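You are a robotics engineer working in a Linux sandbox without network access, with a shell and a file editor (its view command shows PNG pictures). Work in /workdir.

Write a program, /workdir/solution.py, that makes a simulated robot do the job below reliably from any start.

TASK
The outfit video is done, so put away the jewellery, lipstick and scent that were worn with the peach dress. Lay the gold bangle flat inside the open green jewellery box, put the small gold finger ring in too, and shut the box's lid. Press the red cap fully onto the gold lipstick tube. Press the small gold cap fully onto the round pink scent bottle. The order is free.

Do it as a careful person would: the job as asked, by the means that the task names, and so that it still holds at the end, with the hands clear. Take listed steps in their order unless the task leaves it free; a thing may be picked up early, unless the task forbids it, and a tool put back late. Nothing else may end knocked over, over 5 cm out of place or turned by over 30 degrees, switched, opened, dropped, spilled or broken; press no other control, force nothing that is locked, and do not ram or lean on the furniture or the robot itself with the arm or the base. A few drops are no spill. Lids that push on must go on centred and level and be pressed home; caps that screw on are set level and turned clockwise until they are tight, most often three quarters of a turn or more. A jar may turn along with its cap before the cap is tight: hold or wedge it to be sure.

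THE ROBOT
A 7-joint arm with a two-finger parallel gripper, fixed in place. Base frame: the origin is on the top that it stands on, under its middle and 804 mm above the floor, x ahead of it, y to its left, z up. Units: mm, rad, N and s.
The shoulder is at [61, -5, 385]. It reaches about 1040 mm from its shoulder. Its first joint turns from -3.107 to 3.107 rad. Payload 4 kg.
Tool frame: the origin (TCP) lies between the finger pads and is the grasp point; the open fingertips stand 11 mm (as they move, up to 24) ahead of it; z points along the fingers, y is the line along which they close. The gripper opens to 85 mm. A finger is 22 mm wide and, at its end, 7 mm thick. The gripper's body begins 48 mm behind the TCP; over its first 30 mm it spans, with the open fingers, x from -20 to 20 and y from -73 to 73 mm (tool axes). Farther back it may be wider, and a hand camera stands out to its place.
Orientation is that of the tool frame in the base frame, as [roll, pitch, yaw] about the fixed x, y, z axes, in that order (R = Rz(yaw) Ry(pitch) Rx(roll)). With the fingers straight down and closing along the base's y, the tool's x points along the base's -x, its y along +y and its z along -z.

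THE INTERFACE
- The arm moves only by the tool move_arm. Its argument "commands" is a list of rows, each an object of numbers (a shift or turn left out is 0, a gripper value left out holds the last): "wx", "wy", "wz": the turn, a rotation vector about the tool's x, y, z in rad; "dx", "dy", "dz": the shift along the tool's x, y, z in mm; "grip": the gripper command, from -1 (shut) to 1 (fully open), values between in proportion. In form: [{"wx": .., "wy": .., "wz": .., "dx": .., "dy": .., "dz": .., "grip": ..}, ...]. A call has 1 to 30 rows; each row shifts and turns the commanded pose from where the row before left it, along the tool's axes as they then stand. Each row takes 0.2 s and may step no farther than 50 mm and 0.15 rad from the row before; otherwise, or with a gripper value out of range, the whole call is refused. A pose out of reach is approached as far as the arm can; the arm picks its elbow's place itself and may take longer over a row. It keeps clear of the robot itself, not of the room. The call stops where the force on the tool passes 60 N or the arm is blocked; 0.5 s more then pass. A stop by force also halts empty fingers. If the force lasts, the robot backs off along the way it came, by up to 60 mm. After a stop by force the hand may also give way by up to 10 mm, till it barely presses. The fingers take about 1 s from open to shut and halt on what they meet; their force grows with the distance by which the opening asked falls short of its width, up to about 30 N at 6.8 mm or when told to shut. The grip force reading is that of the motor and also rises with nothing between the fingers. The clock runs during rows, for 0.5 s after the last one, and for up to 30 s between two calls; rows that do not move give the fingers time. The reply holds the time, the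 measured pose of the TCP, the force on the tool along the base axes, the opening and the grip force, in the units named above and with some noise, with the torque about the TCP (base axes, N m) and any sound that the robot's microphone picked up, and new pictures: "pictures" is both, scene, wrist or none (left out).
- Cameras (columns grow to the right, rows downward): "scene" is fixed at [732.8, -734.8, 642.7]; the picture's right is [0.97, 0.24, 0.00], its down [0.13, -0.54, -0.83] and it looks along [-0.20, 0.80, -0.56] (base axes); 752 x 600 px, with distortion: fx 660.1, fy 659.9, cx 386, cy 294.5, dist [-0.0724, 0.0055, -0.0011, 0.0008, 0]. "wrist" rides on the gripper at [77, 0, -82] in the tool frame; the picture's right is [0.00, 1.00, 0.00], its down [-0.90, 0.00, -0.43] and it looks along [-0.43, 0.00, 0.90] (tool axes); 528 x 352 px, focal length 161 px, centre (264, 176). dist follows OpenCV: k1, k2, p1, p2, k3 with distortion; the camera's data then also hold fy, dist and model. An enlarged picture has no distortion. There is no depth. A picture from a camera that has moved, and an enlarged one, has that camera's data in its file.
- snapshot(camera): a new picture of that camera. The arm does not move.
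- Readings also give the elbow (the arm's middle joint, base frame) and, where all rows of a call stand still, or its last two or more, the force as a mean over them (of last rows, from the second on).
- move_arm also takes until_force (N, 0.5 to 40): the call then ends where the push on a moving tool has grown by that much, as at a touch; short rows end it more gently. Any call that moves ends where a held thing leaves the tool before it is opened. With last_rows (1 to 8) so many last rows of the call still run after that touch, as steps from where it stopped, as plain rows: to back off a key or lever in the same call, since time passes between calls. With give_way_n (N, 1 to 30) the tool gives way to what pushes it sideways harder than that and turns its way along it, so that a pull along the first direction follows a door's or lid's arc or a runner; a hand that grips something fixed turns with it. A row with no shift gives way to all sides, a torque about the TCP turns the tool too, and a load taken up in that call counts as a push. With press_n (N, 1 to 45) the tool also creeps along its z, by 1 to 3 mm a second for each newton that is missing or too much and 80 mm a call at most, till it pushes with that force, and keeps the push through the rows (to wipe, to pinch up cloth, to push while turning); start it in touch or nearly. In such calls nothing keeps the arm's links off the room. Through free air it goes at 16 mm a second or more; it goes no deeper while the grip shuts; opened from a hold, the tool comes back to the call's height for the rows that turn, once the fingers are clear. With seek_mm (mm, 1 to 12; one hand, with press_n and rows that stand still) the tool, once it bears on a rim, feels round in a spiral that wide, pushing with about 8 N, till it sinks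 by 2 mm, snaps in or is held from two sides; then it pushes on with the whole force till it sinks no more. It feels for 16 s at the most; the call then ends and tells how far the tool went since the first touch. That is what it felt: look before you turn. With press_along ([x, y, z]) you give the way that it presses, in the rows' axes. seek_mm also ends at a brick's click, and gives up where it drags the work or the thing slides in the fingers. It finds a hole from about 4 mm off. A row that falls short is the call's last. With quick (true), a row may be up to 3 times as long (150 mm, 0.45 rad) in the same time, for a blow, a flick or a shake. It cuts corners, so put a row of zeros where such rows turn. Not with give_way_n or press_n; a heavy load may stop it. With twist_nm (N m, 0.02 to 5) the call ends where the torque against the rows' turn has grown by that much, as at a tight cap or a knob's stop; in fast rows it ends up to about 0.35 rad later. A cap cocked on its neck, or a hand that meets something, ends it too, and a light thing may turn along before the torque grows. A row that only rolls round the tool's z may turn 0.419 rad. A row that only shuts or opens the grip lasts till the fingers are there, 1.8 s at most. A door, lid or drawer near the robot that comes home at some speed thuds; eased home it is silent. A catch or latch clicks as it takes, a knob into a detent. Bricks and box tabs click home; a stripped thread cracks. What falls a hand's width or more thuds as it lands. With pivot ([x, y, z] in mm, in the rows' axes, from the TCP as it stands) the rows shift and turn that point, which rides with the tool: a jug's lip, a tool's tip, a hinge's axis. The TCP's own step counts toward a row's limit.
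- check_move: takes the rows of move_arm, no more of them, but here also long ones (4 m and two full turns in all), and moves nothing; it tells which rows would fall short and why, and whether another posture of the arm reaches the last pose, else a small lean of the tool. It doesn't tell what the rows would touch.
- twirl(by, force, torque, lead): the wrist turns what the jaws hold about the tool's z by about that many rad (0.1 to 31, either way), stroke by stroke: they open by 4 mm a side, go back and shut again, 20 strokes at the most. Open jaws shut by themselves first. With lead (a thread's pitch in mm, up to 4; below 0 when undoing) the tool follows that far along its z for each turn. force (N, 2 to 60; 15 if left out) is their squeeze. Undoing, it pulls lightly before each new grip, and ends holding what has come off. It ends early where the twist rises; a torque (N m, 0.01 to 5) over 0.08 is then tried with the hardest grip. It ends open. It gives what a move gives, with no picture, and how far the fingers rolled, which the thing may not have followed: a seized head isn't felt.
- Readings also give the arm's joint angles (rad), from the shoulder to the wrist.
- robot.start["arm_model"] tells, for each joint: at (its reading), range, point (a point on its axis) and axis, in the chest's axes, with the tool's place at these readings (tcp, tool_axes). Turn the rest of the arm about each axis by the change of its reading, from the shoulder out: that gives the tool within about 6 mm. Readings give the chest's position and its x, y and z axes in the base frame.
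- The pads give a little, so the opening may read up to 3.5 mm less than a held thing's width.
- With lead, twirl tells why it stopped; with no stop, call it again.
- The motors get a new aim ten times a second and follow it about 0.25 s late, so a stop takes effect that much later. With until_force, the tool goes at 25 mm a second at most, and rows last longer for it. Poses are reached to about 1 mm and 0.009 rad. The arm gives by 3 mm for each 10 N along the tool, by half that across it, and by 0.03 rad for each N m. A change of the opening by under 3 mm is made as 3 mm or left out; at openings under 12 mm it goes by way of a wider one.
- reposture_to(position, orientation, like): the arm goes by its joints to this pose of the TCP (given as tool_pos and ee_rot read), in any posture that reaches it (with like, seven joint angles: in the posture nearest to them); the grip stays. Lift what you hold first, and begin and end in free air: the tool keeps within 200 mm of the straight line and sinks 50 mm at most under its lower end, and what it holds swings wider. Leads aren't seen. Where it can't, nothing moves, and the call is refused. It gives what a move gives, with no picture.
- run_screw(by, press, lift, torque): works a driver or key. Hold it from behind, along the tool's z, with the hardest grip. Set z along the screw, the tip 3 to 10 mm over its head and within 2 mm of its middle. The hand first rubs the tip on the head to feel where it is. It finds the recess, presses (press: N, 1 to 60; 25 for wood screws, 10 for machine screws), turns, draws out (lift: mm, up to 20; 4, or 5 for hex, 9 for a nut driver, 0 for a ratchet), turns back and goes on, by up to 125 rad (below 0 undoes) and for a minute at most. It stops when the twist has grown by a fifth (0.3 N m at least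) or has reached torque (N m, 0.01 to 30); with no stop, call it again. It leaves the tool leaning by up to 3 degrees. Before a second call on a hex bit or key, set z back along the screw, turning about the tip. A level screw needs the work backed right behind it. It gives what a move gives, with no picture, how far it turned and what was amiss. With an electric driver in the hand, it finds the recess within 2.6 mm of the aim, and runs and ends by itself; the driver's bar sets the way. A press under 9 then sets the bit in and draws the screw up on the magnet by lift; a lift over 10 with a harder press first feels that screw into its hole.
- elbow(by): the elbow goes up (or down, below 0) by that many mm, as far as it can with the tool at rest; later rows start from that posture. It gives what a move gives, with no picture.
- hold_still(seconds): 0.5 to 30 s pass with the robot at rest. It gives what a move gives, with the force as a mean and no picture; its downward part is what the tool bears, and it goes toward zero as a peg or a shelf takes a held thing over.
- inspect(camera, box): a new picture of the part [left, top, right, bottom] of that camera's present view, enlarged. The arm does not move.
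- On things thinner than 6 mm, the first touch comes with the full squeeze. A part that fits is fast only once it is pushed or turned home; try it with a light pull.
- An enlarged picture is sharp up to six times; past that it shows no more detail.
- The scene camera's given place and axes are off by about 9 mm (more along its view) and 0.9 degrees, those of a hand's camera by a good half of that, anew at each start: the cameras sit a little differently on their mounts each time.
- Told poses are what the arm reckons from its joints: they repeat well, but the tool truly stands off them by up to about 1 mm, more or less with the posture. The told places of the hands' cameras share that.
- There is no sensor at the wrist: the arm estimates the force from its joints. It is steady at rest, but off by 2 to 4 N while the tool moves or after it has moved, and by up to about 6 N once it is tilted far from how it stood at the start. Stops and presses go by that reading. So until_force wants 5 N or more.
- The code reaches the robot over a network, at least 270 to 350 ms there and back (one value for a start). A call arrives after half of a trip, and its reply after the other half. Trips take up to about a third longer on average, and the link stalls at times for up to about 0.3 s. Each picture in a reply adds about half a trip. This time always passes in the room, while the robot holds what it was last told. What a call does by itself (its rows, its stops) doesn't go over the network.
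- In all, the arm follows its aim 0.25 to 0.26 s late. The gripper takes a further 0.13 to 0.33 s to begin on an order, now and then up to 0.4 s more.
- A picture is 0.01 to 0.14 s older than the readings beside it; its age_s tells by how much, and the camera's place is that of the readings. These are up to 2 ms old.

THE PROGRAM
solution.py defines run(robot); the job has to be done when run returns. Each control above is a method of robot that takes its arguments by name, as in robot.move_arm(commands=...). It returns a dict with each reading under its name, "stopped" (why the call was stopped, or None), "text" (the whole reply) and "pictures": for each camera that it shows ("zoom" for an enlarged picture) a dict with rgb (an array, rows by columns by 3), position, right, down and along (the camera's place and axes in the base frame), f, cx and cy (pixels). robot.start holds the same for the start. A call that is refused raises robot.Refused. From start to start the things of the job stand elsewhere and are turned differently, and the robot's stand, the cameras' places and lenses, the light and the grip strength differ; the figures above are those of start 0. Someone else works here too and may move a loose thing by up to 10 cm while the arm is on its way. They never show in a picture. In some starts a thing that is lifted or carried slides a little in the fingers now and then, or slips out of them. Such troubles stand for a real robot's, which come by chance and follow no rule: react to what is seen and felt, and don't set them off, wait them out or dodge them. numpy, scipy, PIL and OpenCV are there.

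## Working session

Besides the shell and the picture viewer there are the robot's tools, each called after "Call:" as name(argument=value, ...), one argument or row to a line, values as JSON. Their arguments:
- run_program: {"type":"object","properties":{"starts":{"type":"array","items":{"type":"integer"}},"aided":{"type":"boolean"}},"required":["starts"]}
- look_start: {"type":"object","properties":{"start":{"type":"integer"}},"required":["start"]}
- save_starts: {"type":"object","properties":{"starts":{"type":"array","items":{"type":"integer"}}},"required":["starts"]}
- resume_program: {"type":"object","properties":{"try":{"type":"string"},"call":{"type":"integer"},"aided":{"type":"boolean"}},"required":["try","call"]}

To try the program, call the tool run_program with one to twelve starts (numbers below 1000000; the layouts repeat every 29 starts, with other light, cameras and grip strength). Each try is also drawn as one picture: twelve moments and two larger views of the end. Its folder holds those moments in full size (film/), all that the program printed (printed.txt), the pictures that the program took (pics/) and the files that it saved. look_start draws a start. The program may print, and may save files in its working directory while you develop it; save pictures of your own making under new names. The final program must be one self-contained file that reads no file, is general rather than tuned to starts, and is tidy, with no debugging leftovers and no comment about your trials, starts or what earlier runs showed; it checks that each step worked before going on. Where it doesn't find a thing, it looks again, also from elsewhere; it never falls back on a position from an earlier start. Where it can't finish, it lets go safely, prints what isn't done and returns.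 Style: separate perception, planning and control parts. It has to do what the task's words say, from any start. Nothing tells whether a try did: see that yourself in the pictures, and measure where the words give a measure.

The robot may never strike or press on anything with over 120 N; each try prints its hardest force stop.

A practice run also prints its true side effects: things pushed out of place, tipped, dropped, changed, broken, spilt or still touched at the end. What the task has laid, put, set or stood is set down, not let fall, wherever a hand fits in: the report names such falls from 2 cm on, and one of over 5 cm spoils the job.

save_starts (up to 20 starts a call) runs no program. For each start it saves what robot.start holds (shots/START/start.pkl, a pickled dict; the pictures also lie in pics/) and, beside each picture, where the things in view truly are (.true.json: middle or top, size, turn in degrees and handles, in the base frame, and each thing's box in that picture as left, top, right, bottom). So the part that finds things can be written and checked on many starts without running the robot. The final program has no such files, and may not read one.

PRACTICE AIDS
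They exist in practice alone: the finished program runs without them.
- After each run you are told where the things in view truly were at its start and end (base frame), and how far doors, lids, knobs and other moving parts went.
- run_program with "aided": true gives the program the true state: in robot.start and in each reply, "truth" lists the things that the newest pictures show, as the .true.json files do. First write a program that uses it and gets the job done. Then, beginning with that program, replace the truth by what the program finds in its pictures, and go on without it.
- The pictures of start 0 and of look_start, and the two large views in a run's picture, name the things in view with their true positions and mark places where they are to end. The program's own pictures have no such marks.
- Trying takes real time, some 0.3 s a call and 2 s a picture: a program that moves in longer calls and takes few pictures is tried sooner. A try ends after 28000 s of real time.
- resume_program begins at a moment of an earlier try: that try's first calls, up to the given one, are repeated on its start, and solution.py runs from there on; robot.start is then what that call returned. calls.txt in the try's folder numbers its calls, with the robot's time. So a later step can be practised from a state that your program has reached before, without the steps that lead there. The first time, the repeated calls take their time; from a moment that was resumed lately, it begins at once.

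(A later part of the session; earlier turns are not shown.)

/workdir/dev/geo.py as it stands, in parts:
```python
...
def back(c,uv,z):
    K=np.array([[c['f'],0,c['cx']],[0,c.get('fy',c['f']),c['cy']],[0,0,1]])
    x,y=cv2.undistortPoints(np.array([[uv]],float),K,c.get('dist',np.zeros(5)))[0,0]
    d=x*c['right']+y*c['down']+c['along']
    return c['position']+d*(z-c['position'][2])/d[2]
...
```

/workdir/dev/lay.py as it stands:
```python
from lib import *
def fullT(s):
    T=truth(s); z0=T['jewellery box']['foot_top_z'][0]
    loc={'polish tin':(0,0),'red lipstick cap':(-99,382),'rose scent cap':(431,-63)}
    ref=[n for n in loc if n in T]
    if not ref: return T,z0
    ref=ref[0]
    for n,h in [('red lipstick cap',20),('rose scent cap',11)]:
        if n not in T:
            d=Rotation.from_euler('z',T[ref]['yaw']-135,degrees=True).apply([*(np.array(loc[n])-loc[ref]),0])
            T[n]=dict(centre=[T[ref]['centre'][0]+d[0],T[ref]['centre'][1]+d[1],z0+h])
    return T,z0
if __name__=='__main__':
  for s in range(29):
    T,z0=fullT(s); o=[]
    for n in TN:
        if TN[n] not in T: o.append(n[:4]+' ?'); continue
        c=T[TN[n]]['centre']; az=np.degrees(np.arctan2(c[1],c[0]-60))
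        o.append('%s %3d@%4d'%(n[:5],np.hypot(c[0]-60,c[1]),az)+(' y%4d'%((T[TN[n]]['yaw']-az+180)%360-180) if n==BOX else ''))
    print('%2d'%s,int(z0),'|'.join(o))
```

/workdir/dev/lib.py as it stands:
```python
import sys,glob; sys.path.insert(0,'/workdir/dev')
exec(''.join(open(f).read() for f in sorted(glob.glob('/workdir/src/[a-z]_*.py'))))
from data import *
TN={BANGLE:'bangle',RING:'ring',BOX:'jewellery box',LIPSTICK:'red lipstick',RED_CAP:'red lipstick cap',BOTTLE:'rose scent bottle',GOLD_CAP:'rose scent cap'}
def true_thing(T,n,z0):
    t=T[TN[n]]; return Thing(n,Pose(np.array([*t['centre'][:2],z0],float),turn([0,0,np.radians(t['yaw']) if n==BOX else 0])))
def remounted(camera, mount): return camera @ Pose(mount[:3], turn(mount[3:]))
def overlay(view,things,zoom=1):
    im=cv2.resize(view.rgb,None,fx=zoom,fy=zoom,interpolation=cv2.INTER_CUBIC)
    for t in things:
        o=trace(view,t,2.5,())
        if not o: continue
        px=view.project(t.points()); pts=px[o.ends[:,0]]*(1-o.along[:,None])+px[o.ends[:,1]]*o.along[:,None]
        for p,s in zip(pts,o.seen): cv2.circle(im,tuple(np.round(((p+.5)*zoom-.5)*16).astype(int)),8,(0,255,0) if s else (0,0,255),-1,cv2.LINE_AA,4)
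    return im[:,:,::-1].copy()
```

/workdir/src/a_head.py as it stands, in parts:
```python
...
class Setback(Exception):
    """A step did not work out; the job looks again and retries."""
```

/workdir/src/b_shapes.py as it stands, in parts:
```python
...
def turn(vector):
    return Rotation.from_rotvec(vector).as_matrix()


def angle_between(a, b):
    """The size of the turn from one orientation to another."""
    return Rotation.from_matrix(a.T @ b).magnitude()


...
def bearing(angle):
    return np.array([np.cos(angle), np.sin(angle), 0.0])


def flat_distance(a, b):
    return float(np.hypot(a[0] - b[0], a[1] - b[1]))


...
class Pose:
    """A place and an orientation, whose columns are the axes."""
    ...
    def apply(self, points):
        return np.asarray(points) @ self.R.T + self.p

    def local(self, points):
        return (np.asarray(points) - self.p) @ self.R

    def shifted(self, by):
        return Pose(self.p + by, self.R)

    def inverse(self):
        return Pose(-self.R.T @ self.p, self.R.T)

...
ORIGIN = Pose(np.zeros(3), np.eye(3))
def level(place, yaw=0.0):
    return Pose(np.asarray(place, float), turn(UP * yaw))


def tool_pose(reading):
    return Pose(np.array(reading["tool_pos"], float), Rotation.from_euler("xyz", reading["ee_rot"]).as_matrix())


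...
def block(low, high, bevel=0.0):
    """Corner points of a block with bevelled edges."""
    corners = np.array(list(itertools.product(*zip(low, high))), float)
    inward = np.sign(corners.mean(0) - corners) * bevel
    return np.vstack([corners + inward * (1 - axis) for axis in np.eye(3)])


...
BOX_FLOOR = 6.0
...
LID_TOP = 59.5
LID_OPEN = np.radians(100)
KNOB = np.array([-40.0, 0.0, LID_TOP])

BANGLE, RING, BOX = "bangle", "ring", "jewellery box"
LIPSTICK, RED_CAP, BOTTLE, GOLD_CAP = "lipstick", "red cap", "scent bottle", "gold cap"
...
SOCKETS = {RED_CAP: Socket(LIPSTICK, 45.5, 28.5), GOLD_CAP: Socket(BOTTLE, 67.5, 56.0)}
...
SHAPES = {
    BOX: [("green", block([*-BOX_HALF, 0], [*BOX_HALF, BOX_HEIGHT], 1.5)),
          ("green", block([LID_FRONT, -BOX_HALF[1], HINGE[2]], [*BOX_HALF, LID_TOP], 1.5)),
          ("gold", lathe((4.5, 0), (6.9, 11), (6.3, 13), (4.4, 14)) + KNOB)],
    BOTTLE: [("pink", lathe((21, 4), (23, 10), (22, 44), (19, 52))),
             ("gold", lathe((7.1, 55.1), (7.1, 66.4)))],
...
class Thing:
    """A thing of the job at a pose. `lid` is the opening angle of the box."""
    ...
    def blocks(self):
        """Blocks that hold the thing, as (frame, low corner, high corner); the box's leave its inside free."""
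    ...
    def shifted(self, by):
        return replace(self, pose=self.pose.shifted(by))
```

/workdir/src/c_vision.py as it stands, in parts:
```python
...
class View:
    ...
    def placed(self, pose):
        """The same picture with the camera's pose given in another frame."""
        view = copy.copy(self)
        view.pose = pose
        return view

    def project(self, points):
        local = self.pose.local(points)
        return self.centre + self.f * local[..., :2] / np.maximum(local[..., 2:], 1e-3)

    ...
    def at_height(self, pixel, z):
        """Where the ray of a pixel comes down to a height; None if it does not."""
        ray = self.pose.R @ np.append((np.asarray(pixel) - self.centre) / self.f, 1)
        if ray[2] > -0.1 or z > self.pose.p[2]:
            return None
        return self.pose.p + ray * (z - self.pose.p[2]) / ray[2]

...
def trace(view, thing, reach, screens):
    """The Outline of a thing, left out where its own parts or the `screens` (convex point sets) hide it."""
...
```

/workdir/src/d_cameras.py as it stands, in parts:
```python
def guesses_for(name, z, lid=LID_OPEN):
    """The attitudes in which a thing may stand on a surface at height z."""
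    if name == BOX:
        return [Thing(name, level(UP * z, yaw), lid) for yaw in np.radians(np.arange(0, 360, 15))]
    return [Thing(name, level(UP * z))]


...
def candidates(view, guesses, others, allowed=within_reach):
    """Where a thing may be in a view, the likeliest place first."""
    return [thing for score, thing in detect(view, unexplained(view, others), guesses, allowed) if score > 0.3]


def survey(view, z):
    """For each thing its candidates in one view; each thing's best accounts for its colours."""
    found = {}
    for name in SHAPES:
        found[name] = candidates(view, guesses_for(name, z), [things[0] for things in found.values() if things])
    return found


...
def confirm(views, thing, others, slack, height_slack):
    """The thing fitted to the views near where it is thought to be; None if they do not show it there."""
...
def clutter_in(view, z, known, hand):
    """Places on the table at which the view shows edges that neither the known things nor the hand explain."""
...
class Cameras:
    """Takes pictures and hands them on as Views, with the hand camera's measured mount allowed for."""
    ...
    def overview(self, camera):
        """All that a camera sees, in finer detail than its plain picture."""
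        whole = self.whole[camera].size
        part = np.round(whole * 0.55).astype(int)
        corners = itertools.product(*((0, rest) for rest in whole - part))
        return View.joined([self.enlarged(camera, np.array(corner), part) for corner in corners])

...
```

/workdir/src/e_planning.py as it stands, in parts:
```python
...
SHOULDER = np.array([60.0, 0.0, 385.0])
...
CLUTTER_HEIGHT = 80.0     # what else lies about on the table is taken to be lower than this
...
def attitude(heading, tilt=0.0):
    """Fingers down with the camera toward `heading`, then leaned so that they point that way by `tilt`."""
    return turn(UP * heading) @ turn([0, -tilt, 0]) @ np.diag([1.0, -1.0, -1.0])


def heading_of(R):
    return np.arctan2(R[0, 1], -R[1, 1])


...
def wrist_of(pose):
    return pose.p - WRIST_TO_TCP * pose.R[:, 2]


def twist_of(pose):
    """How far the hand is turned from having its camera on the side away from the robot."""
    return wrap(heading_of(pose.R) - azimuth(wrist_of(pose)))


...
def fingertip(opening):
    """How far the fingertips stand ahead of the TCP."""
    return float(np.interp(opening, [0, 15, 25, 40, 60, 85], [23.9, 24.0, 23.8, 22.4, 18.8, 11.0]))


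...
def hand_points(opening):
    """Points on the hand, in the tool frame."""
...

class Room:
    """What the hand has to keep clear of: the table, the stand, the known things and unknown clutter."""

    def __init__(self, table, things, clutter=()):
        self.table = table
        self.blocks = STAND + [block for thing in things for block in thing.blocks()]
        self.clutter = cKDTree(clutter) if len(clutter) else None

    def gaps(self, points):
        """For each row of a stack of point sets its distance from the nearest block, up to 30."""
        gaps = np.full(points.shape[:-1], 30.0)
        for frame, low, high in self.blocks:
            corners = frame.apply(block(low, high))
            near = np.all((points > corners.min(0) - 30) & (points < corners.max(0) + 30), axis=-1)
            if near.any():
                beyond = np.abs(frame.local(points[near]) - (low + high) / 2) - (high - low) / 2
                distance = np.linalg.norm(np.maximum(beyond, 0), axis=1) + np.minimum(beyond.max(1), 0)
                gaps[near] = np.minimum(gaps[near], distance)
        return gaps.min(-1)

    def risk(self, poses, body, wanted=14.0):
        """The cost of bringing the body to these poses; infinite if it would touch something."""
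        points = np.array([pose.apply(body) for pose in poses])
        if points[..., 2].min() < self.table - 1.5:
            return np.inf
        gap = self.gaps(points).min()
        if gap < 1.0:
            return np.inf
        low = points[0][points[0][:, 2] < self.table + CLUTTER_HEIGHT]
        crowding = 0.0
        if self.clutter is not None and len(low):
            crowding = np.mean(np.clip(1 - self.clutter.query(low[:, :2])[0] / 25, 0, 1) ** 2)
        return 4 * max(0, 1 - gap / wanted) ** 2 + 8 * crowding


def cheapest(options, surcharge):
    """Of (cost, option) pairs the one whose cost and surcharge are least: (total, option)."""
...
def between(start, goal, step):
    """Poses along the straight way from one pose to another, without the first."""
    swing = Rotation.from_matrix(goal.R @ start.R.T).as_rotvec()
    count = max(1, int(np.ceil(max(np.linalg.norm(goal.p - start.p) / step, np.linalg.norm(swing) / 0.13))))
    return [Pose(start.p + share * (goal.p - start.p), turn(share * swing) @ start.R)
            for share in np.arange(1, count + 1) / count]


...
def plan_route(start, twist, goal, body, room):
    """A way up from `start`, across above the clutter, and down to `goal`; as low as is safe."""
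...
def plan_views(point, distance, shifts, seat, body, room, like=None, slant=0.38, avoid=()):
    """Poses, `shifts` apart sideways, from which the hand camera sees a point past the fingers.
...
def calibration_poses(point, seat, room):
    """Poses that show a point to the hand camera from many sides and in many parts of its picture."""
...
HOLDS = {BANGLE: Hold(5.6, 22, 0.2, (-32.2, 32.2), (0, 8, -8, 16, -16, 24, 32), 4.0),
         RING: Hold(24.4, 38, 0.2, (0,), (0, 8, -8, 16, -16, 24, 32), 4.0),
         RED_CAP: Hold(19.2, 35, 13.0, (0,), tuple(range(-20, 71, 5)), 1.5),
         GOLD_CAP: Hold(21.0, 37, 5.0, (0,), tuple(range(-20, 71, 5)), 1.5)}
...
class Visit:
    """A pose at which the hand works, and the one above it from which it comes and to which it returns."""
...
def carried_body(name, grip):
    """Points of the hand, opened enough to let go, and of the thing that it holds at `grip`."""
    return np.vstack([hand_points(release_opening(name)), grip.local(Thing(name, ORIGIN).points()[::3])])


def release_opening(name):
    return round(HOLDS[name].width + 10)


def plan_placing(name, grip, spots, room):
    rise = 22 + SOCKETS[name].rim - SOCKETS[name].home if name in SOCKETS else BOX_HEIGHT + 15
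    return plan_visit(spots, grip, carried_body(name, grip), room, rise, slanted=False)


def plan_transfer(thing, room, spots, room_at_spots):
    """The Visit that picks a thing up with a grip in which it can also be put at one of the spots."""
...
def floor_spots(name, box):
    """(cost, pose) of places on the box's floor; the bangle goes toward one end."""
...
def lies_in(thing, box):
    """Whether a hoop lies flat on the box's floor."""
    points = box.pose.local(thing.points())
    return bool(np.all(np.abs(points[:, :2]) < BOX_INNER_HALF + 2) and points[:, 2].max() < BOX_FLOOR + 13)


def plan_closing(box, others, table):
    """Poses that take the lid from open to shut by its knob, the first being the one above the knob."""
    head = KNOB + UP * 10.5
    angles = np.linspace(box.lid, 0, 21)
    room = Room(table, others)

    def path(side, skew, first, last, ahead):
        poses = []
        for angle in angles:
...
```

```bash
cd /workdir && python - <<'E'
p='src/e_planning.py'; s=open(p).read()
s=s[:s.index('def plan_closing')]+'''def plan_closing(box, room):
    """Poses that take the lid from open to shut by its knob; the first is the one above the knob."""
    head = KNOB + UP * 10.5
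    lids = [replace(box, lid=angle).lid_pose for angle in np.linspace(box.lid, 0, 21)]
    slab = [(ORIGIN, *box.blocks()[-2][1:])]

    def path(side, first, last, offset):
        upright = box.pose.R @ attitude(0 if side > 0 else np.pi)
        pinch = np.array([-side * offset, 0, fingertip(KNOB_WIDTH) - 5])
        leans = [turn(box.pose.R[:, 1] * lean) @ upright for lean in np.linspace(first, last, len(lids))]
        return [Pose(lid.apply(head) - R @ pinch, R) for lid, R in zip(lids, leans)]

    def surcharge(poses):
        fingers = np.array([lid.local(pose.apply(hand_points(KNOB_WIDTH))) for lid, pose in zip(lids, poses)])
        gap = gaps_to(slab, fingers).min()
        return np.inf if gap < 0.5 else max(0, 2.5 - gap) + room.risk(poses[::2], hand_points(KNOB_WIDTH + 16))

    options = []
    for side, first, last, offset in itertools.product((1, -1), (0.45, 0.3, 0.15, 0), (0, -0.15, -0.3, 0.15), (5, 7)):
        poses = path(side, min(first, box.lid), last, offset)
        options.append((max(map(strain, poses[::4])) + 2 * abs(last) - first + 0.3 * (side < 0) + offset / 5, poses))
    _, poses = cheapest(options, surcharge)
    if poses is None:
        raise Setback("the hand cannot follow the lid")
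    return [poses[0].shifted(-45 * poses[0].R[:, 2]), *poses]


'''
a=s.index('    def gaps(self, points):'); b=s.index('    def risk(')
s=s[:a]+'''    def gaps(self, points):
        return gaps_to(self.blocks, points)

'''+s[b:]
s=s.replace('''class Room:''','''def gaps_to(blocks, points):
    """For each of a stack of point sets its distance from the nearest block, up to 30."""
    gaps = np.full(points.shape[:-1], 30.0)
    for frame, low, high in blocks:
        corners = frame.apply(block(low, high))
        near = np.all((points > corners.min(0) - 30) & (points < corners.max(0) + 30), axis=-1)
        if near.any():
            beyond = np.abs(frame.local(points[near]) - (low + high) / 2) - (high - low) / 2
            distance = np.linalg.norm(np.maximum(beyond, 0), axis=1) + np.minimum(beyond.max(1), 0)
            gaps[near] = np.minimum(gaps[near], distance)
    return gaps.min(-1)


class Room:''')
s=s.replace("[block for thing in things for block in thing.blocks()]","[part for thing in things for part in thing.blocks()]")
open(p,'w').write(s)
p='src/b_shapes.py'; s=open(p).read()
s=s.replace("KNOB = np.array([-40.0, 0.0, LID_TOP])\n","KNOB = np.array([-40.0, 0.0, LID_TOP])\nKNOB_WIDTH = 14\n")
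open(p,'w').write(s)
E
cat > src/f_control.py <<'E'
# ======================================================================================
# Control
# ======================================================================================

TOUCH = 7.0               # the least push that the arm's force reading tells from its own errors
PRESS_LIMIT = 38.0


class Arm:
    """Moves the tool. Every move is reckoned from the pose last measured."""

    def __init__(self, robot):
        self.robot = robot
        self.reading = robot.start

    @property
    def pose(self):
        return tool_pose(self.reading)

    @property
    def twist(self):
        """The hand's twist, counted past a half turn the way that the wrist is wound."""
        joints = self.reading["joint angles"]
        wound = joints[4] + joints[6]
        twist = twist_of(self.pose)
        return twist - 2 * np.pi * np.sign(twist) if abs(twist) > 2 and twist * wound < 0 else twist

    @property
    def opening(self):
        return self.reading["grip_width"]

    @property
    def push(self):
        """The force with which things push the tool up."""
        return self.reading["ft_force"][2]

    @property
    def sound(self):
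        return str(self.reading.get("heard") or "")

    def follow(self, poses, step=45.0, **options):
        """Go through the poses in turn; tells why the arm stopped early, or None."""
        rows, last = [], self.pose
        for pose in poses:
            for point in between(last, pose, step):
                shift, swing = last.local(point.p), Rotation.from_matrix(last.R.T @ point.R).as_rotvec()
                rows.append(dict(zip(("dx", "dy", "dz", "wx", "wy", "wz"), map(float, (*shift, *swing)))))
                last = point
        for first in range(0, len(rows), 30):
            self.reading = self.robot.move_arm(commands=rows[first:first + 30], **options)
            if self.reading["stopped"]:
                return self.reading["stopped"]
        return None

    def go(self, poses, step=45.0):
        """Go through poses in free air."""
        stopped = self.follow(poses, step)
        if not stopped and np.linalg.norm(self.pose.p - poses[-1].p) > 3:
            stopped = self.follow(poses[-1:], step)
        if stopped:
            raise Setback(f"the arm stopped: {stopped}")
        if np.linalg.norm(self.pose.p - poses[-1].p) > 12:
            raise Setback("the arm fell short")

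    def settle(self, goal, tolerance, tries=5):
        """Correct the tool's place until it is level with the goal to within the tolerance."""
        for _ in range(tries):
            if flat_distance(self.pose.p, goal.p) < tolerance and abs(self.pose.p[2] - goal.p[2]) < 1.2 \
                    and angle_between(self.pose.R, goal.R) < 0.012:
                break
            self.go([goal])

    def feel(self, goal, step=5.0):
        """Go toward a pose until something is touched; tells whether it was."""
        return self.follow([goal], step, until_force=TOUCH) is not None

    def grip(self, opening):
        self.reading = self.robot.move_arm(commands=[{"grip": float(np.clip(opening / 42.5 - 1, -1, 1))}])

    def step_down(self, line, depth):
        """Move the aim down by `depth`, and sideways back onto the upright line through a pose."""
        pose = self.pose
        shift = np.append(np.clip(line.p[:2] - pose.p[:2], -1.5, 1.5), -depth)
        return self.follow([Pose(pose.p + shift, line.R)])

    def press(self, line, rim, home):
        """Lower a held cap along an upright line; `rim` and `home` are the tool's heights at those places.

        Tells how it ended: "home", "rim" where the cap caught on the rim, or "stuck".
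        """
        idle = self.push
        for _ in range(45):
            z, force = self.pose.p[2], self.push - idle
            if "snap" in self.sound:
                return "home"
            if force > TOUCH and z > rim - 3:
                return "rim"
            if force > PRESS_LIMIT or z < home - 5:
                break
            if self.step_down(line, 1.6 if z > rim - 3 or z < home + 4 else 3.0):
                break
        return "stuck"


E
cat > src/g_job.py <<'E'
# ======================================================================================
# The job
# ======================================================================================

ATTEMPTS = 5
SEARCH_PLACES = [(520, -0.1), (400, 0.7), (760, -0.3), (330, 1.4), (780, 0.4), (300, -0.2), (620, 1.0)]


class Job:
    """Knows where the things are and what the hand holds, and does the steps."""

    def __init__(self, robot):
        self.arm = Arm(robot)
        self.cameras = Cameras(robot)
        self.table = 0.0
        self.things = {}      # those that the hand camera has confirmed
        self.hints = {}       # where the scene camera suggests them
        self.clutter = {}     # round each thing
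        self.last_view = {}
        self.held = None      # the thing in the hand, in the hand camera's frame
        self.origin = None    # where it was picked up

    # ---- what is known ----

    def others(self, *names):
        return [thing for name, thing in self.things.items() if name not in names]

    def room(self, *without, near=None):
        return Room(self.table, self.others(*without), self.clutter.get(near, ()))

    @property
    def grip(self):
        """The tool's pose in the frame of the held thing."""
        return (self.cameras.seat @ self.held.pose).inverse()

    @property
    def body(self):
        if self.held:
            return carried_body(self.held.name, self.grip)
        return hand_points(round(self.arm.opening))

    # ---- moving and looking ----

    def travel(self, goal):
        self.arm.go(plan_route(self.arm.pose, self.arm.twist, goal, self.body, self.room()))

    def views_of(self, thing, distance, shifts, **wishes):
        room = self.room(*{thing.name} - {BOX})
        point = thing.pose.apply(UP * (60 if thing.name == BOX else thing.height * 0.7))
        return plan_views(point, distance, shifts, self.cameras.seat, self.body, room, **wishes)

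    def close_up(self, thing, margin):
        points = thing.points()
        middle = (points.min(0) + points.max(0)) / 2
        return self.cameras.close_up(self.arm.pose, middle, np.linalg.norm(points - middle, axis=1).max() + margin)

    def guesses(self, name):
        known = self.things.get(name)
        return guesses_for(name, self.table, known.lid if known else LID_OPEN)

    def examine(self, name, view, allowed=within_reach):
        """Look closely at a view's candidates for a thing, and note the first that proves to be it."""
        others = self.others(name)
        for candidate in candidates(view, self.guesses(name), others, allowed):
            close = self.close_up(candidate, 15)
            thing = confirm([close], candidate, others, 6, 2)
            if thing:
                self.things[name], self.last_view[name] = thing, close
                hand = self.arm.pose.apply(self.body)
                self.clutter[name] = clutter_in(view, self.table, self.things.values(), hand)
                return thing
        return None

    def look_round(self, hint, sides):
        """Look for a thing near a place, from up to so many sides."""
        tried = []
        for _ in range(sides):
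            self.travel(self.views_of(hint, 420 if hint.name == BOX else 330, [0], avoid=tried)[0])
            view = self.close_up(hint, 130)
            tried.append(view.pose.p)
            thing = self.examine(hint.name, view, lambda point, margin: flat_distance(point, hint.middle) < 170 + margin)
            if thing:
                return thing
        return None

    def locate(self, name):
        """Find a thing: where it was, where the scene camera shows it, or else all over the table."""
        hints = [self.things[name]] if name in self.things else self.hints.pop(name, [])[:1]
        thing = hints and self.look_round(hints[0], 2)
        if not thing:
            for hint in candidates(self.cameras.overview("scene"), self.guesses(name), [])[:2]:
                thing = thing or self.look_round(hint, 1)
        for distance, angle in SEARCH_PLACES:
            if not thing:
                place = Thing(RING, level(SHOULDER * [1, 1, 0] + distance * bearing(angle) + UP * self.table))
                self.travel(self.views_of(place, 400, [0])[0])
                thing = self.examine(name, self.cameras.overview("wrist"))
        if not thing:
            self.things.pop(name, None)
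            raise Setback(f"the {name} is not to be seen")
        return thing

    def measure(self, name, like):
        """Place a thing exactly, from two points of view near the orientation `like`."""
        thing, views = self.things[name], []
        for pose in self.views_of(thing, 270 if name == BOX else 185, [-35, 35], like=like):
            self.travel(pose)
            views.append(self.close_up(thing, 12))
        thing = confirm(views, thing, self.others(name), 8, 3)
        if not thing:
            raise Setback(f"the {name} is not where it was")
        self.things[name] = thing
        return thing

    def calibrate(self):
        """Measure how the hand camera sits and how high the table is, by viewing one thing from all round."""
        plans = [(name, calibration_poses(self.things[name].middle, self.cameras.seat, self.room()))
                 for name in (RING, BANGLE, GOLD_CAP, RED_CAP) if name in self.things]
        for name, poses in sorted(plans, key=lambda plan: -len(plan[1])):
            thing, sightings = self.things[name], []
            for pose in poses:
                self.travel(pose)
                view = self.close_up(thing, 28)
                seen = confirm([view], thing, [], 28, 15)
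                if seen:
                    sightings.append((view, view.project(seen.middle)))
            if len(sightings) < 6:
                continue
            mount, middle, misses = solve_mount(sightings, thing.middle)
            if np.sum(misses < 0.6) >= max(6, 0.7 * len(misses)):
                self.cameras.mount, self.table = mount, middle[2] - thing.height / 2
                for other, view in self.last_view.items():
                    old = self.things[other]
                    place = view.placed(view.pose @ mount).at_height(view.project(old.middle), self.table + old.height / 2)
                    self.things[other] = old.shifted(place - old.middle)
                return
        raise Setback("the hand camera could not be calibrated")

    def get_bearings(self):
        self.hints = survey(self.cameras.overview("scene"), self.table)
        self.arm.grip(30)
        for name in SHAPES:
            try:
                self.locate(name)
            except Setback as setback:
                print(f"Looking round: {setback}.")
        self.calibrate()

    # ---- handling ----

    def check_grip(self):
        """Make sure that the thing is still held, and note how it lies between the fingers."""
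        name, seat = self.held.name, self.cameras.seat
        if self.arm.opening < HOLDS[name].width - 3.8:
            raise Setback(f"the {name} is not in the hand")
        thing = replace(self.held, pose=seat @ self.held.pose)
        view = self.close_up(replace(thing, pose=self.arm.pose @ thing.pose), 10)
        result = fit([view.placed(seat)], thing, (2, 1, 2, 0.01, 0.05, 0.01), 4)
        if result.support > 0.4:
            self.held = replace(thing, pose=seat.inverse() @ result.thing.pose)
        return view

    def pick(self, name, spots, base):
        """Take a thing in a grip that lets it be put at the spots, which lie on the thing `base`."""
        hold, thing = HOLDS[name], self.locate(name)
        visit = plan_transfer(thing, self.room(name, near=name), spots, self.room(name, *{base} - {BOX}, near=base))
        self.arm.grip(hold.opening)
        measured = self.measure(name, visit.pose.R)
        visit = visit.shifted(measured.middle - thing.middle)
        del self.things[name]
        try:
            self.travel(visit.hover)
            self.arm.settle(visit.hover, 1.0)
            view = self.close_up(measured, 10)
            if not confirm([view], measured, self.others(), 3, 0):
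                raise Setback(f"the {name} is not where it was")
            on_table = name not in SOCKETS
            touched = self.arm.feel(visit.pose.shifted(UP * -4 * on_table))
            if touched and self.arm.pose.p[2] > visit.pose.p[2] + 2.5 - (fingertip(hold.width) - fingertip(hold.opening)):
                raise Setback(f"the fingers met something above the {name}")
            if on_table:
                self.arm.follow([self.arm.pose.shifted(UP * (1.5 + fingertip(hold.width) - fingertip(hold.opening)))])
            else:
                self.arm.settle(visit.pose, 1.0, 2)
            self.arm.grip(0)
            if abs(self.arm.opening - hold.width) > 3.8:
                self.arm.grip(hold.opening)
                raise Setback(f"the fingers did not close on the {name}")
        except Setback:
            self.things[name] = measured
            raise
        camera = self.close_up(measured, 10).pose
        self.held, self.origin = replace(measured, pose=camera.inverse() @ measured.pose), measured
        self.check_grip()
        self.arm.go([visit.hover], 20)

    def set_down(self, visit):
        """Lower the held thing until it is borne, let go and draw back."""
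        self.travel(visit.hover)
        self.arm.settle(visit.hover, 1.0)
        touched = self.arm.feel(visit.pose.shifted(UP * -6))
        if not touched or self.arm.pose.p[2] > visit.pose.p[2] + 10:
            self.arm.go([visit.hover], 20)
            raise Setback(f"the {self.held.name} did not come down where it should")
        self.arm.follow([self.arm.pose.shifted(UP * 2)])
        self.let_go()
        self.arm.go([visit.hover], 20)

    def let_go(self):
        name = self.held.name
        self.things[name] = replace(self.held, pose=self.arm.pose @ self.cameras.seat @ self.held.pose)
        self.held = None
        self.arm.grip(release_opening(name))

    # ---- the steps ----

    def stow(self, name):
        """Lay the bangle or the ring in the box."""
        if not self.held:
            self.pick(name, floor_spots(name, self.things.get(BOX) or self.locate(BOX)), BOX)
        else:
            self.locate(BOX)
        box = self.measure(BOX, self.placing(floor_spots(name, self.things[BOX])).pose.R)
        self.check_grip()
        self.set_down(self.placing(floor_spots(name, box)))
        laid = self.things[name]
        self.things[name] = Thing(name, level([*laid.pose.p[:2], box.pose.p[2] + BOX_FLOOR]))
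        if not lies_in(self.measure(name, self.arm.pose.R), box):
            raise Setback(f"the {name} does not lie flat in the box")

    def placing(self, spots, base=None):
        name = self.held.name
        _, visit = plan_placing(name, self.grip, spots, self.room(base, near=base))
        if visit is None:
            raise Setback(f"the {name} cannot be put in its place with this grip")
        return visit

    def shut_lid(self):
        box = self.locate(BOX)
        if box.lid > 0.05:
            self.arm.grip(KNOB_WIDTH + 16)
            box = self.measure(BOX, plan_closing(box, self.room(BOX))[0].R)
            above, first, *arc = plan_closing(box, self.room(BOX))
            self.travel(above)
            self.arm.settle(above, 0.7)
            if self.arm.feel(first):
                raise Setback("the fingers met the lid")
            self.arm.settle(first, 0.7, 2)
            self.arm.grip(0)
            if abs(self.arm.opening - KNOB_WIDTH) > 4.5:
                self.arm.grip(KNOB_WIDTH + 16)
                raise Setback("the fingers did not close on the knob")
            self.arm.follow(arc[:-2], 5)
            self.arm.feel(arc[-1].shifted(UP * -3), 3)
            self.things[BOX] = replace(box, lid=0.0)
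            self.arm.grip(KNOB_WIDTH + 16)
            self.arm.go([self.arm.pose.shifted(UP * 50)], 20)
            box = self.measure(BOX, self.arm.pose.R)
        if box.lid > 0.05:
            raise Setback("the lid is not shut")

    def cap(self, name):
        """Press a cap onto the thing that it belongs to."""
        socket = SOCKETS[name]

        def seat_on(base):
            return [(0, base.pose.shifted(UP * socket.home))]

        if not self.held:
            self.pick(name, seat_on(self.things.get(socket.base) or self.locate(socket.base)), socket.base)
        else:
            self.locate(socket.base)
        base = self.measure(socket.base, self.placing(seat_on(self.things[socket.base]), socket.base).pose.R)
        self.check_grip()
        visit = self.placing(seat_on(base), socket.base)
        self.travel(visit.hover)
        view = self.check_grip()
        mouth = view.pose.apply(self.held.pose.p)
        home = self.arm.pose.shifted(base.pose.apply(UP * socket.home) - mouth)
        rim = home.p[2] + socket.rim - socket.home
        for offset in [(0, 0), (0.7, 0), (-0.7, 0), (0, 0.7), (0, -0.7)]:
            line = home.shifted(turn(UP * heading_of(home.R)) @ [*offset, 0])
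            self.arm.settle(line.shifted(UP * (rim + 4 - line.p[2])), 0.35)
            outcome = self.arm.press(line, rim, home.p[2])
            if outcome != "rim":
                break
            self.arm.go([self.arm.pose.shifted(UP * 8)])
        else:
            self.arm.go([visit.hover], 20)
            raise Setback(f"the {name} catches on the rim")
        self.arm.follow([self.arm.pose.shifted(UP * 0.3 * max(0, self.arm.push - 3))])
        self.let_go()
        self.arm.go([self.arm.pose.shifted(UP * 45)], 20)
        if outcome != "home":
            raise Setback(f"the {name} did not snap on")

    def recover(self):
        """After a setback: note a thing that has left the hand, and get the hand clear."""
        if self.held and self.arm.opening < HOLDS[self.held.name].width - 3.8:
            name, place = self.held.name, self.arm.pose.p
            self.things[name], self.held = Thing(name, level([*place[:2], self.table])), None
        lowest = self.arm.pose.apply(self.body)[:, 2].min()
        self.arm.follow([self.arm.pose.shifted(UP * max(0, self.table + CLUTTER_HEIGHT - lowest))], 20)

    def attempt(self, step, *arguments):
        """Do a step, retrying after setbacks; tells whether it got done."""
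        for _ in range(ATTEMPTS):
            try:
                step(*arguments)
                return True
            except Setback as setback:
                print(f"Setback: {setback}.")
                self.recover()
        return False


def run(robot):
    job = Job(robot)
    job.attempt(job.get_bearings)
    done = {"the bangle is not in the box": job.attempt(job.stow, BANGLE),
            "the ring is not in the box": job.attempt(job.stow, RING),
            "the lid is not shut": job.attempt(job.shut_lid),
            "the lipstick is not capped": job.attempt(job.cap, RED_CAP),
            "the scent is not capped": job.attempt(job.cap, GOLD_CAP)}
    left = [what for what, succeeded in done.items() if not succeeded]
    print("Not done: " + "; ".join(left) + "." if left else "All done.")
E
cat > dev/debug.py <<'E'


# ---------------- dev only ----------------
import time as _time, traceback as _tb, pickle as _pk
_T0=_time.process_time()
_STATE={'n':0,'truth':{}}
_TN={BANGLE:'bangle',RING:'ring',BOX:'jewellery box',LIPSTICK:'red lipstick',RED_CAP:'red lipstick cap',BOTTLE:'rose scent bottle',GOLD_CAP:'rose scent cap'}
_LOG=open('log.txt','w')
def _log(*a): _LOG.write(' '.join(str(x) for x in a)+'\n'); _LOG.flush()
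np.set_printoptions(precision=2,suppress=True,linewidth=200)
class _Spy:
    def __init__(s,r): s.r=r; s.start=r.start; s.Refused=r.Refused
    def __getattr__(s,k):
        f=getattr(s.r,k)
        def g(**kw):
            r=f(**kw); _STATE['n']+=1
            for t in r.get('truth') or []:
                if 'centre' in t: _STATE['truth'][t['name']]=(t,_STATE['n'])
            if k=='move_arm':
                c=kw['commands']; _log('   #%d'%_STATE['n'],'t',r['time'],'rows',len(c),'g=%.2f'%c[0]['grip'] if 'grip' in c[0] else '', 'F' if 'until_force' in kw else '',r['tool_pos'],r['ee_rot'],'f',r['ft_force'],'w',r['grip_width'],'q',np.round(r['joint angles'],1)[[3,4,5,6]],r.get('heard') or '',(r['stopped'] or '')[:200])
            return r
        return g
def _err(t):
    e=_STATE['truth'].get(_TN[t.name])
    if not e or e[1]<_STATE['n']-1: return ''
    c=np.array(e[0]['centre']); m=t.pose.apply(UP*25) if t.name==BOX else t.middle
    return 'ERR %s tilt %s'%(m-c,e[0].get('tilt'))
def _overlay(view,t,tag):
    im=view.rgb.copy(); o=trace(view,t,2.5,())
    if o:
        px=view.project(t.points()); pts=px[o.ends[:,0]]*(1-o.along[:,None])+px[o.ends[:,1]]*o.along[:,None]
        for p,s in zip(pts[::2],o.seen[::2]): cv2.circle(im,tuple(np.round(p*16).astype(int).tolist()),8,(0,255,0) if s else (0,0,255),-1,cv2.LINE_AA,4)
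    cv2.imwrite('o%03d_%s.jpg'%(_STATE['n'],tag.replace(' ','')),im[:,:,::-1])
_fit=fit
def fit(views,thing,*a,**k):
    r=_fit(views,thing,*a,**k); inhand=np.linalg.norm(views[-1].pose.p)<130
    _log('   #%d fit'%_STATE['n'],thing.name,len(views),'sup %.2f'%r.support,r.thing.pose.p,'moved',r.thing.middle-thing.middle,'rot',np.degrees(Rotation.from_matrix(r.thing.pose.R@thing.pose.R.T).as_rotvec()),'lid %.1f'%np.degrees(r.thing.lid) if thing.name==BOX else '','INHAND' if inhand else _err(r.thing))
    _overlay(views[-1],r.thing,thing.name); return r
_detect=detect
def detect(view,colours,guesses,*a,**k):
    r=_detect(view,colours,guesses,*a,**k); _log('   #%d detect'%_STATE['n'],guesses[0].name,[(round(s,2),t.middle.round().tolist()) for s,t in r]); return r
_sm=solve_mount
def solve_mount(*a):
    r=_sm(*a); _log('mount',r[0].p,np.degrees(Rotation.from_matrix(r[0].R).as_rotvec()),r[1],r[2]); return r
def _wrap(cls,name):
    f=getattr(cls,name)
    def g(self,*a,**k):
        _log('>',name,*[x for x in a if isinstance(x,str)],'#%d cpu %.0f'%(_STATE['n'],_time.process_time()-_T0))
        try: r=f(self,*a,**k)
        except Setback as e: _log('<',name,'SETBACK',e); raise
        if isinstance(r,str): _log('<',name,r)
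        return r
    setattr(cls,name,g)
for _n in ['locate','measure','calibrate','pick','set_down','stow','shut_lid','cap','recover']: _wrap(Job,_n)
_wrap(Arm,'press')
def _wrapf(name):
    f=globals()[name]
    def g(*a,**k):
        r=f(*a,**k); v=r[1] if isinstance(r,tuple) else r
        if v is not None: _log('   plan',name,v.pose.p,'twist %.2f tilt %.0f span %.0f'%(twist_of(v.pose),np.degrees(np.arccos(-v.pose.R[2,2])),np.linalg.norm(wrist_of(v.pose)-SHOULDER)),'cost %.2f'%r[0] if isinstance(r,tuple) else '')
        return r
    globals()[name]=g
_wrapf('plan_transfer'); _wrapf('plan_placing')
_run=run
def run(robot):
    try: _run(_Spy(robot))
    except Exception: _log(_tb.format_exc()); print(_tb.format_exc()[-600:])
    _log('END #%d cpu %.0f'%(_STATE['n'],_time.process_time()-_T0))
E
cat > dev/build.sh <<'E'
#!/bin/bash
cd /workdir; cat src/[a-z]_*.py > solution.py; [ "$1" = final ] || cat dev/debug.py >> solution.py; python -m pyflakes solution.py 2>/dev/null; python -c "import ast;ast.parse(open('solution.py').read())"; wc -l solution.py
E
chmod +x dev/build.sh; dev/build.sh
cat > dev/plan1.py <<'E'
from lay import *
import time
seat=Pose(np.array([77,0,-81.5]),np.array([[0,1,0],[-.9027,0,-.4301],[-.4301,0,.9027]]).T)
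for s in range(29):
    T,z0=fullT(s); th={n:true_thing(T,n,z0) for n in TN if TN[n] in T}; t0=time.time(); o=[]
    oth=lambda *x:[t for n,t in th.items() if n not in x]
    d=lambda v:'%4.1f/%2d'%(twist_of(v.pose),np.degrees(np.arccos(-v.pose.R[2,2])))
    for n in (BANGLE,RING,BOX,RED_CAP,GOLD_CAP):
        if n not in th: continue
        try:
            if n==BOX:
                P=plan_closing(th[BOX],Room(z0,oth(BOX))); o.append('lid '+d(Visit(P[1],0))+d(Visit(P[-1],0))); th[BOX]=replace(th[BOX],lid=0); continue
            base=SOCKETS[n].base if n in SOCKETS else None
            spots=floor_spots(n,th[BOX]) if not base else [(0,th[base].pose.shifted(UP*SOCKETS[n].home))]
            r1=Room(z0,oth(n)); r2=Room(z0,oth(n,base)); v=plan_transfer(th[n],r1,spots,r2)
            grip=th[n].pose.inverse()@v.pose; c,w=plan_placing(n,grip,spots,r2); body=carried_body(n,grip)
            plan_route(v.hover,twist_of(v.hover),w.hover,body,Room(z0,oth(n)))
            o.append('%s %s g%2d > %s g%2d'%(n[:4],d(v),r1.gaps(v.pose.apply(hand_points(HOLDS[n].opening))),d(w),r2.gaps(w.pose.apply(body))))
            th[n]=Thing(n,w.pose@grip.inverse())
        except Setback as e: o.append(n+' FAIL '+str(e))
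    print('%2d'%s,' | '.join(o),'%.0fs'%(time.time()-t0))
E
cd dev; python plan1.py
```

```text
1467 solution.py
 0 bang -0.1/ 0 g30 > -2.0/ 0 g10 | ring  0.0/ 0 g30 > -2.3/ 0 g 1 | lid  0.6/25 0.9/ 0 | red   0.1/ 0 g30 > -0.0/ 0 g30 | gold -0.3/29 g13 > -0.1/29 g30 47s
 1 bang  0.0/ 0 g30 > -0.2/ 0 g10 | ring  0.1/15 g30 >  0.6/15 g 1 | lid  0.2/ 8 0.1/ 0 | red  -0.1/ 0 g15 >  0.1/ 0 g30 | gold -0.0/39 g30 >  0.0/39 g30 38s
 2 bang -0.0/ 0 g30 > -1.6/ 0 g10 | ring  0.0/23 g30 >  1.2/23 g 2 | lid  0.8/25 1.3/ 0 | red   0.2/ 4 g19 > -0.2/ 4 g16 | gold -0.6/34 g11 > -0.0/34 g30 45s
 3 bang -0.1/ 0 g30 > -1.2/ 0 g10 | ring -0.0/ 0 g28 > -1.5/ 0 g 1 | lid  1.0/25 1.8/ 0 | red  -0.1/ 4 g17 >  0.0/ 4 g30 | gold  0.1/55 g30 >  0.1/55 g30 34s
 4 bang -2.2/15 g17 >  0.6/15 g10 | ring  1.2/15 g10 >  0.3/15 g 1 | lid  1.3/25 0.9/ 0 | red  -0.2/ 0 g16 > -0.0/ 0 g30 | gold -0.0/39 g30 >  0.1/39 g30 51s
 5 bang -0.1/ 0 g30 > -2.2/ 0 g10 | ring -0.1/23 g15 >  0.5/23 g 2 | lid  0.5/ 8 0.7/ 0 | red   0.1/ 0 g30 > -0.1/ 0 g30 | gold  0.3/24 g 8 >  0.1/24 g30 49s
 6 bang -0.5/ 0 g30 > -1.8/ 0 g10 | ring  0.1/15 g23 > -2.5/15 g 1 | lid  0.7/25 1.1/ 0 | red   0.1/ 0 g30 > -0.1/ 0 g30 | gold -0.0/34 g30 > -0.1/34 g30 45s
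 7 bang  0.1/ 0 g30 > -2.2/ 0 g10 | ring FAIL the hand cannot take the ring as it lies | lid  0.5/25 0.8/ 0 | red  -0.1/ 0 g15 > -0.0/ 0 g19 | gold -0.0/34 g30 > -0.1/34 g30 41s/workdir/dev/plan1.py:7: RuntimeWarning: invalid value encountered in arccos
  d=lambda v:'%4.1f/%2d'%(twist_of(v.pose),np.degrees(np.arccos(-v.pose.R[2,2])))
Traceback (most recent call last):
  File "/workdir/dev/plan1.py", line 18, in <module>
    o.append('%s %s g%2d > %s g%2d'%(n[:4],d(v),r1.gaps(v.pose.apply(hand_points(HOLDS[n].opening))),d(w),r2.gaps(w.pose.apply(body))))
                                                                                                     ~^^^
  File "/workdir/dev/plan1.py", line 7, in <lambda>
    d=lambda v:'%4.1f/%2d'%(twist_of(v.pose),np.degrees(np.arccos(-v.pose.R[2,2])))
               ~~~~~~~~~~~^~~~~~~~~~~~~~~~~~~~~~~~~~~~~~~~~~~~~~~~~~~~~~~~~~~~~~~~~
ValueError: cannot convert float NaN to integer
```

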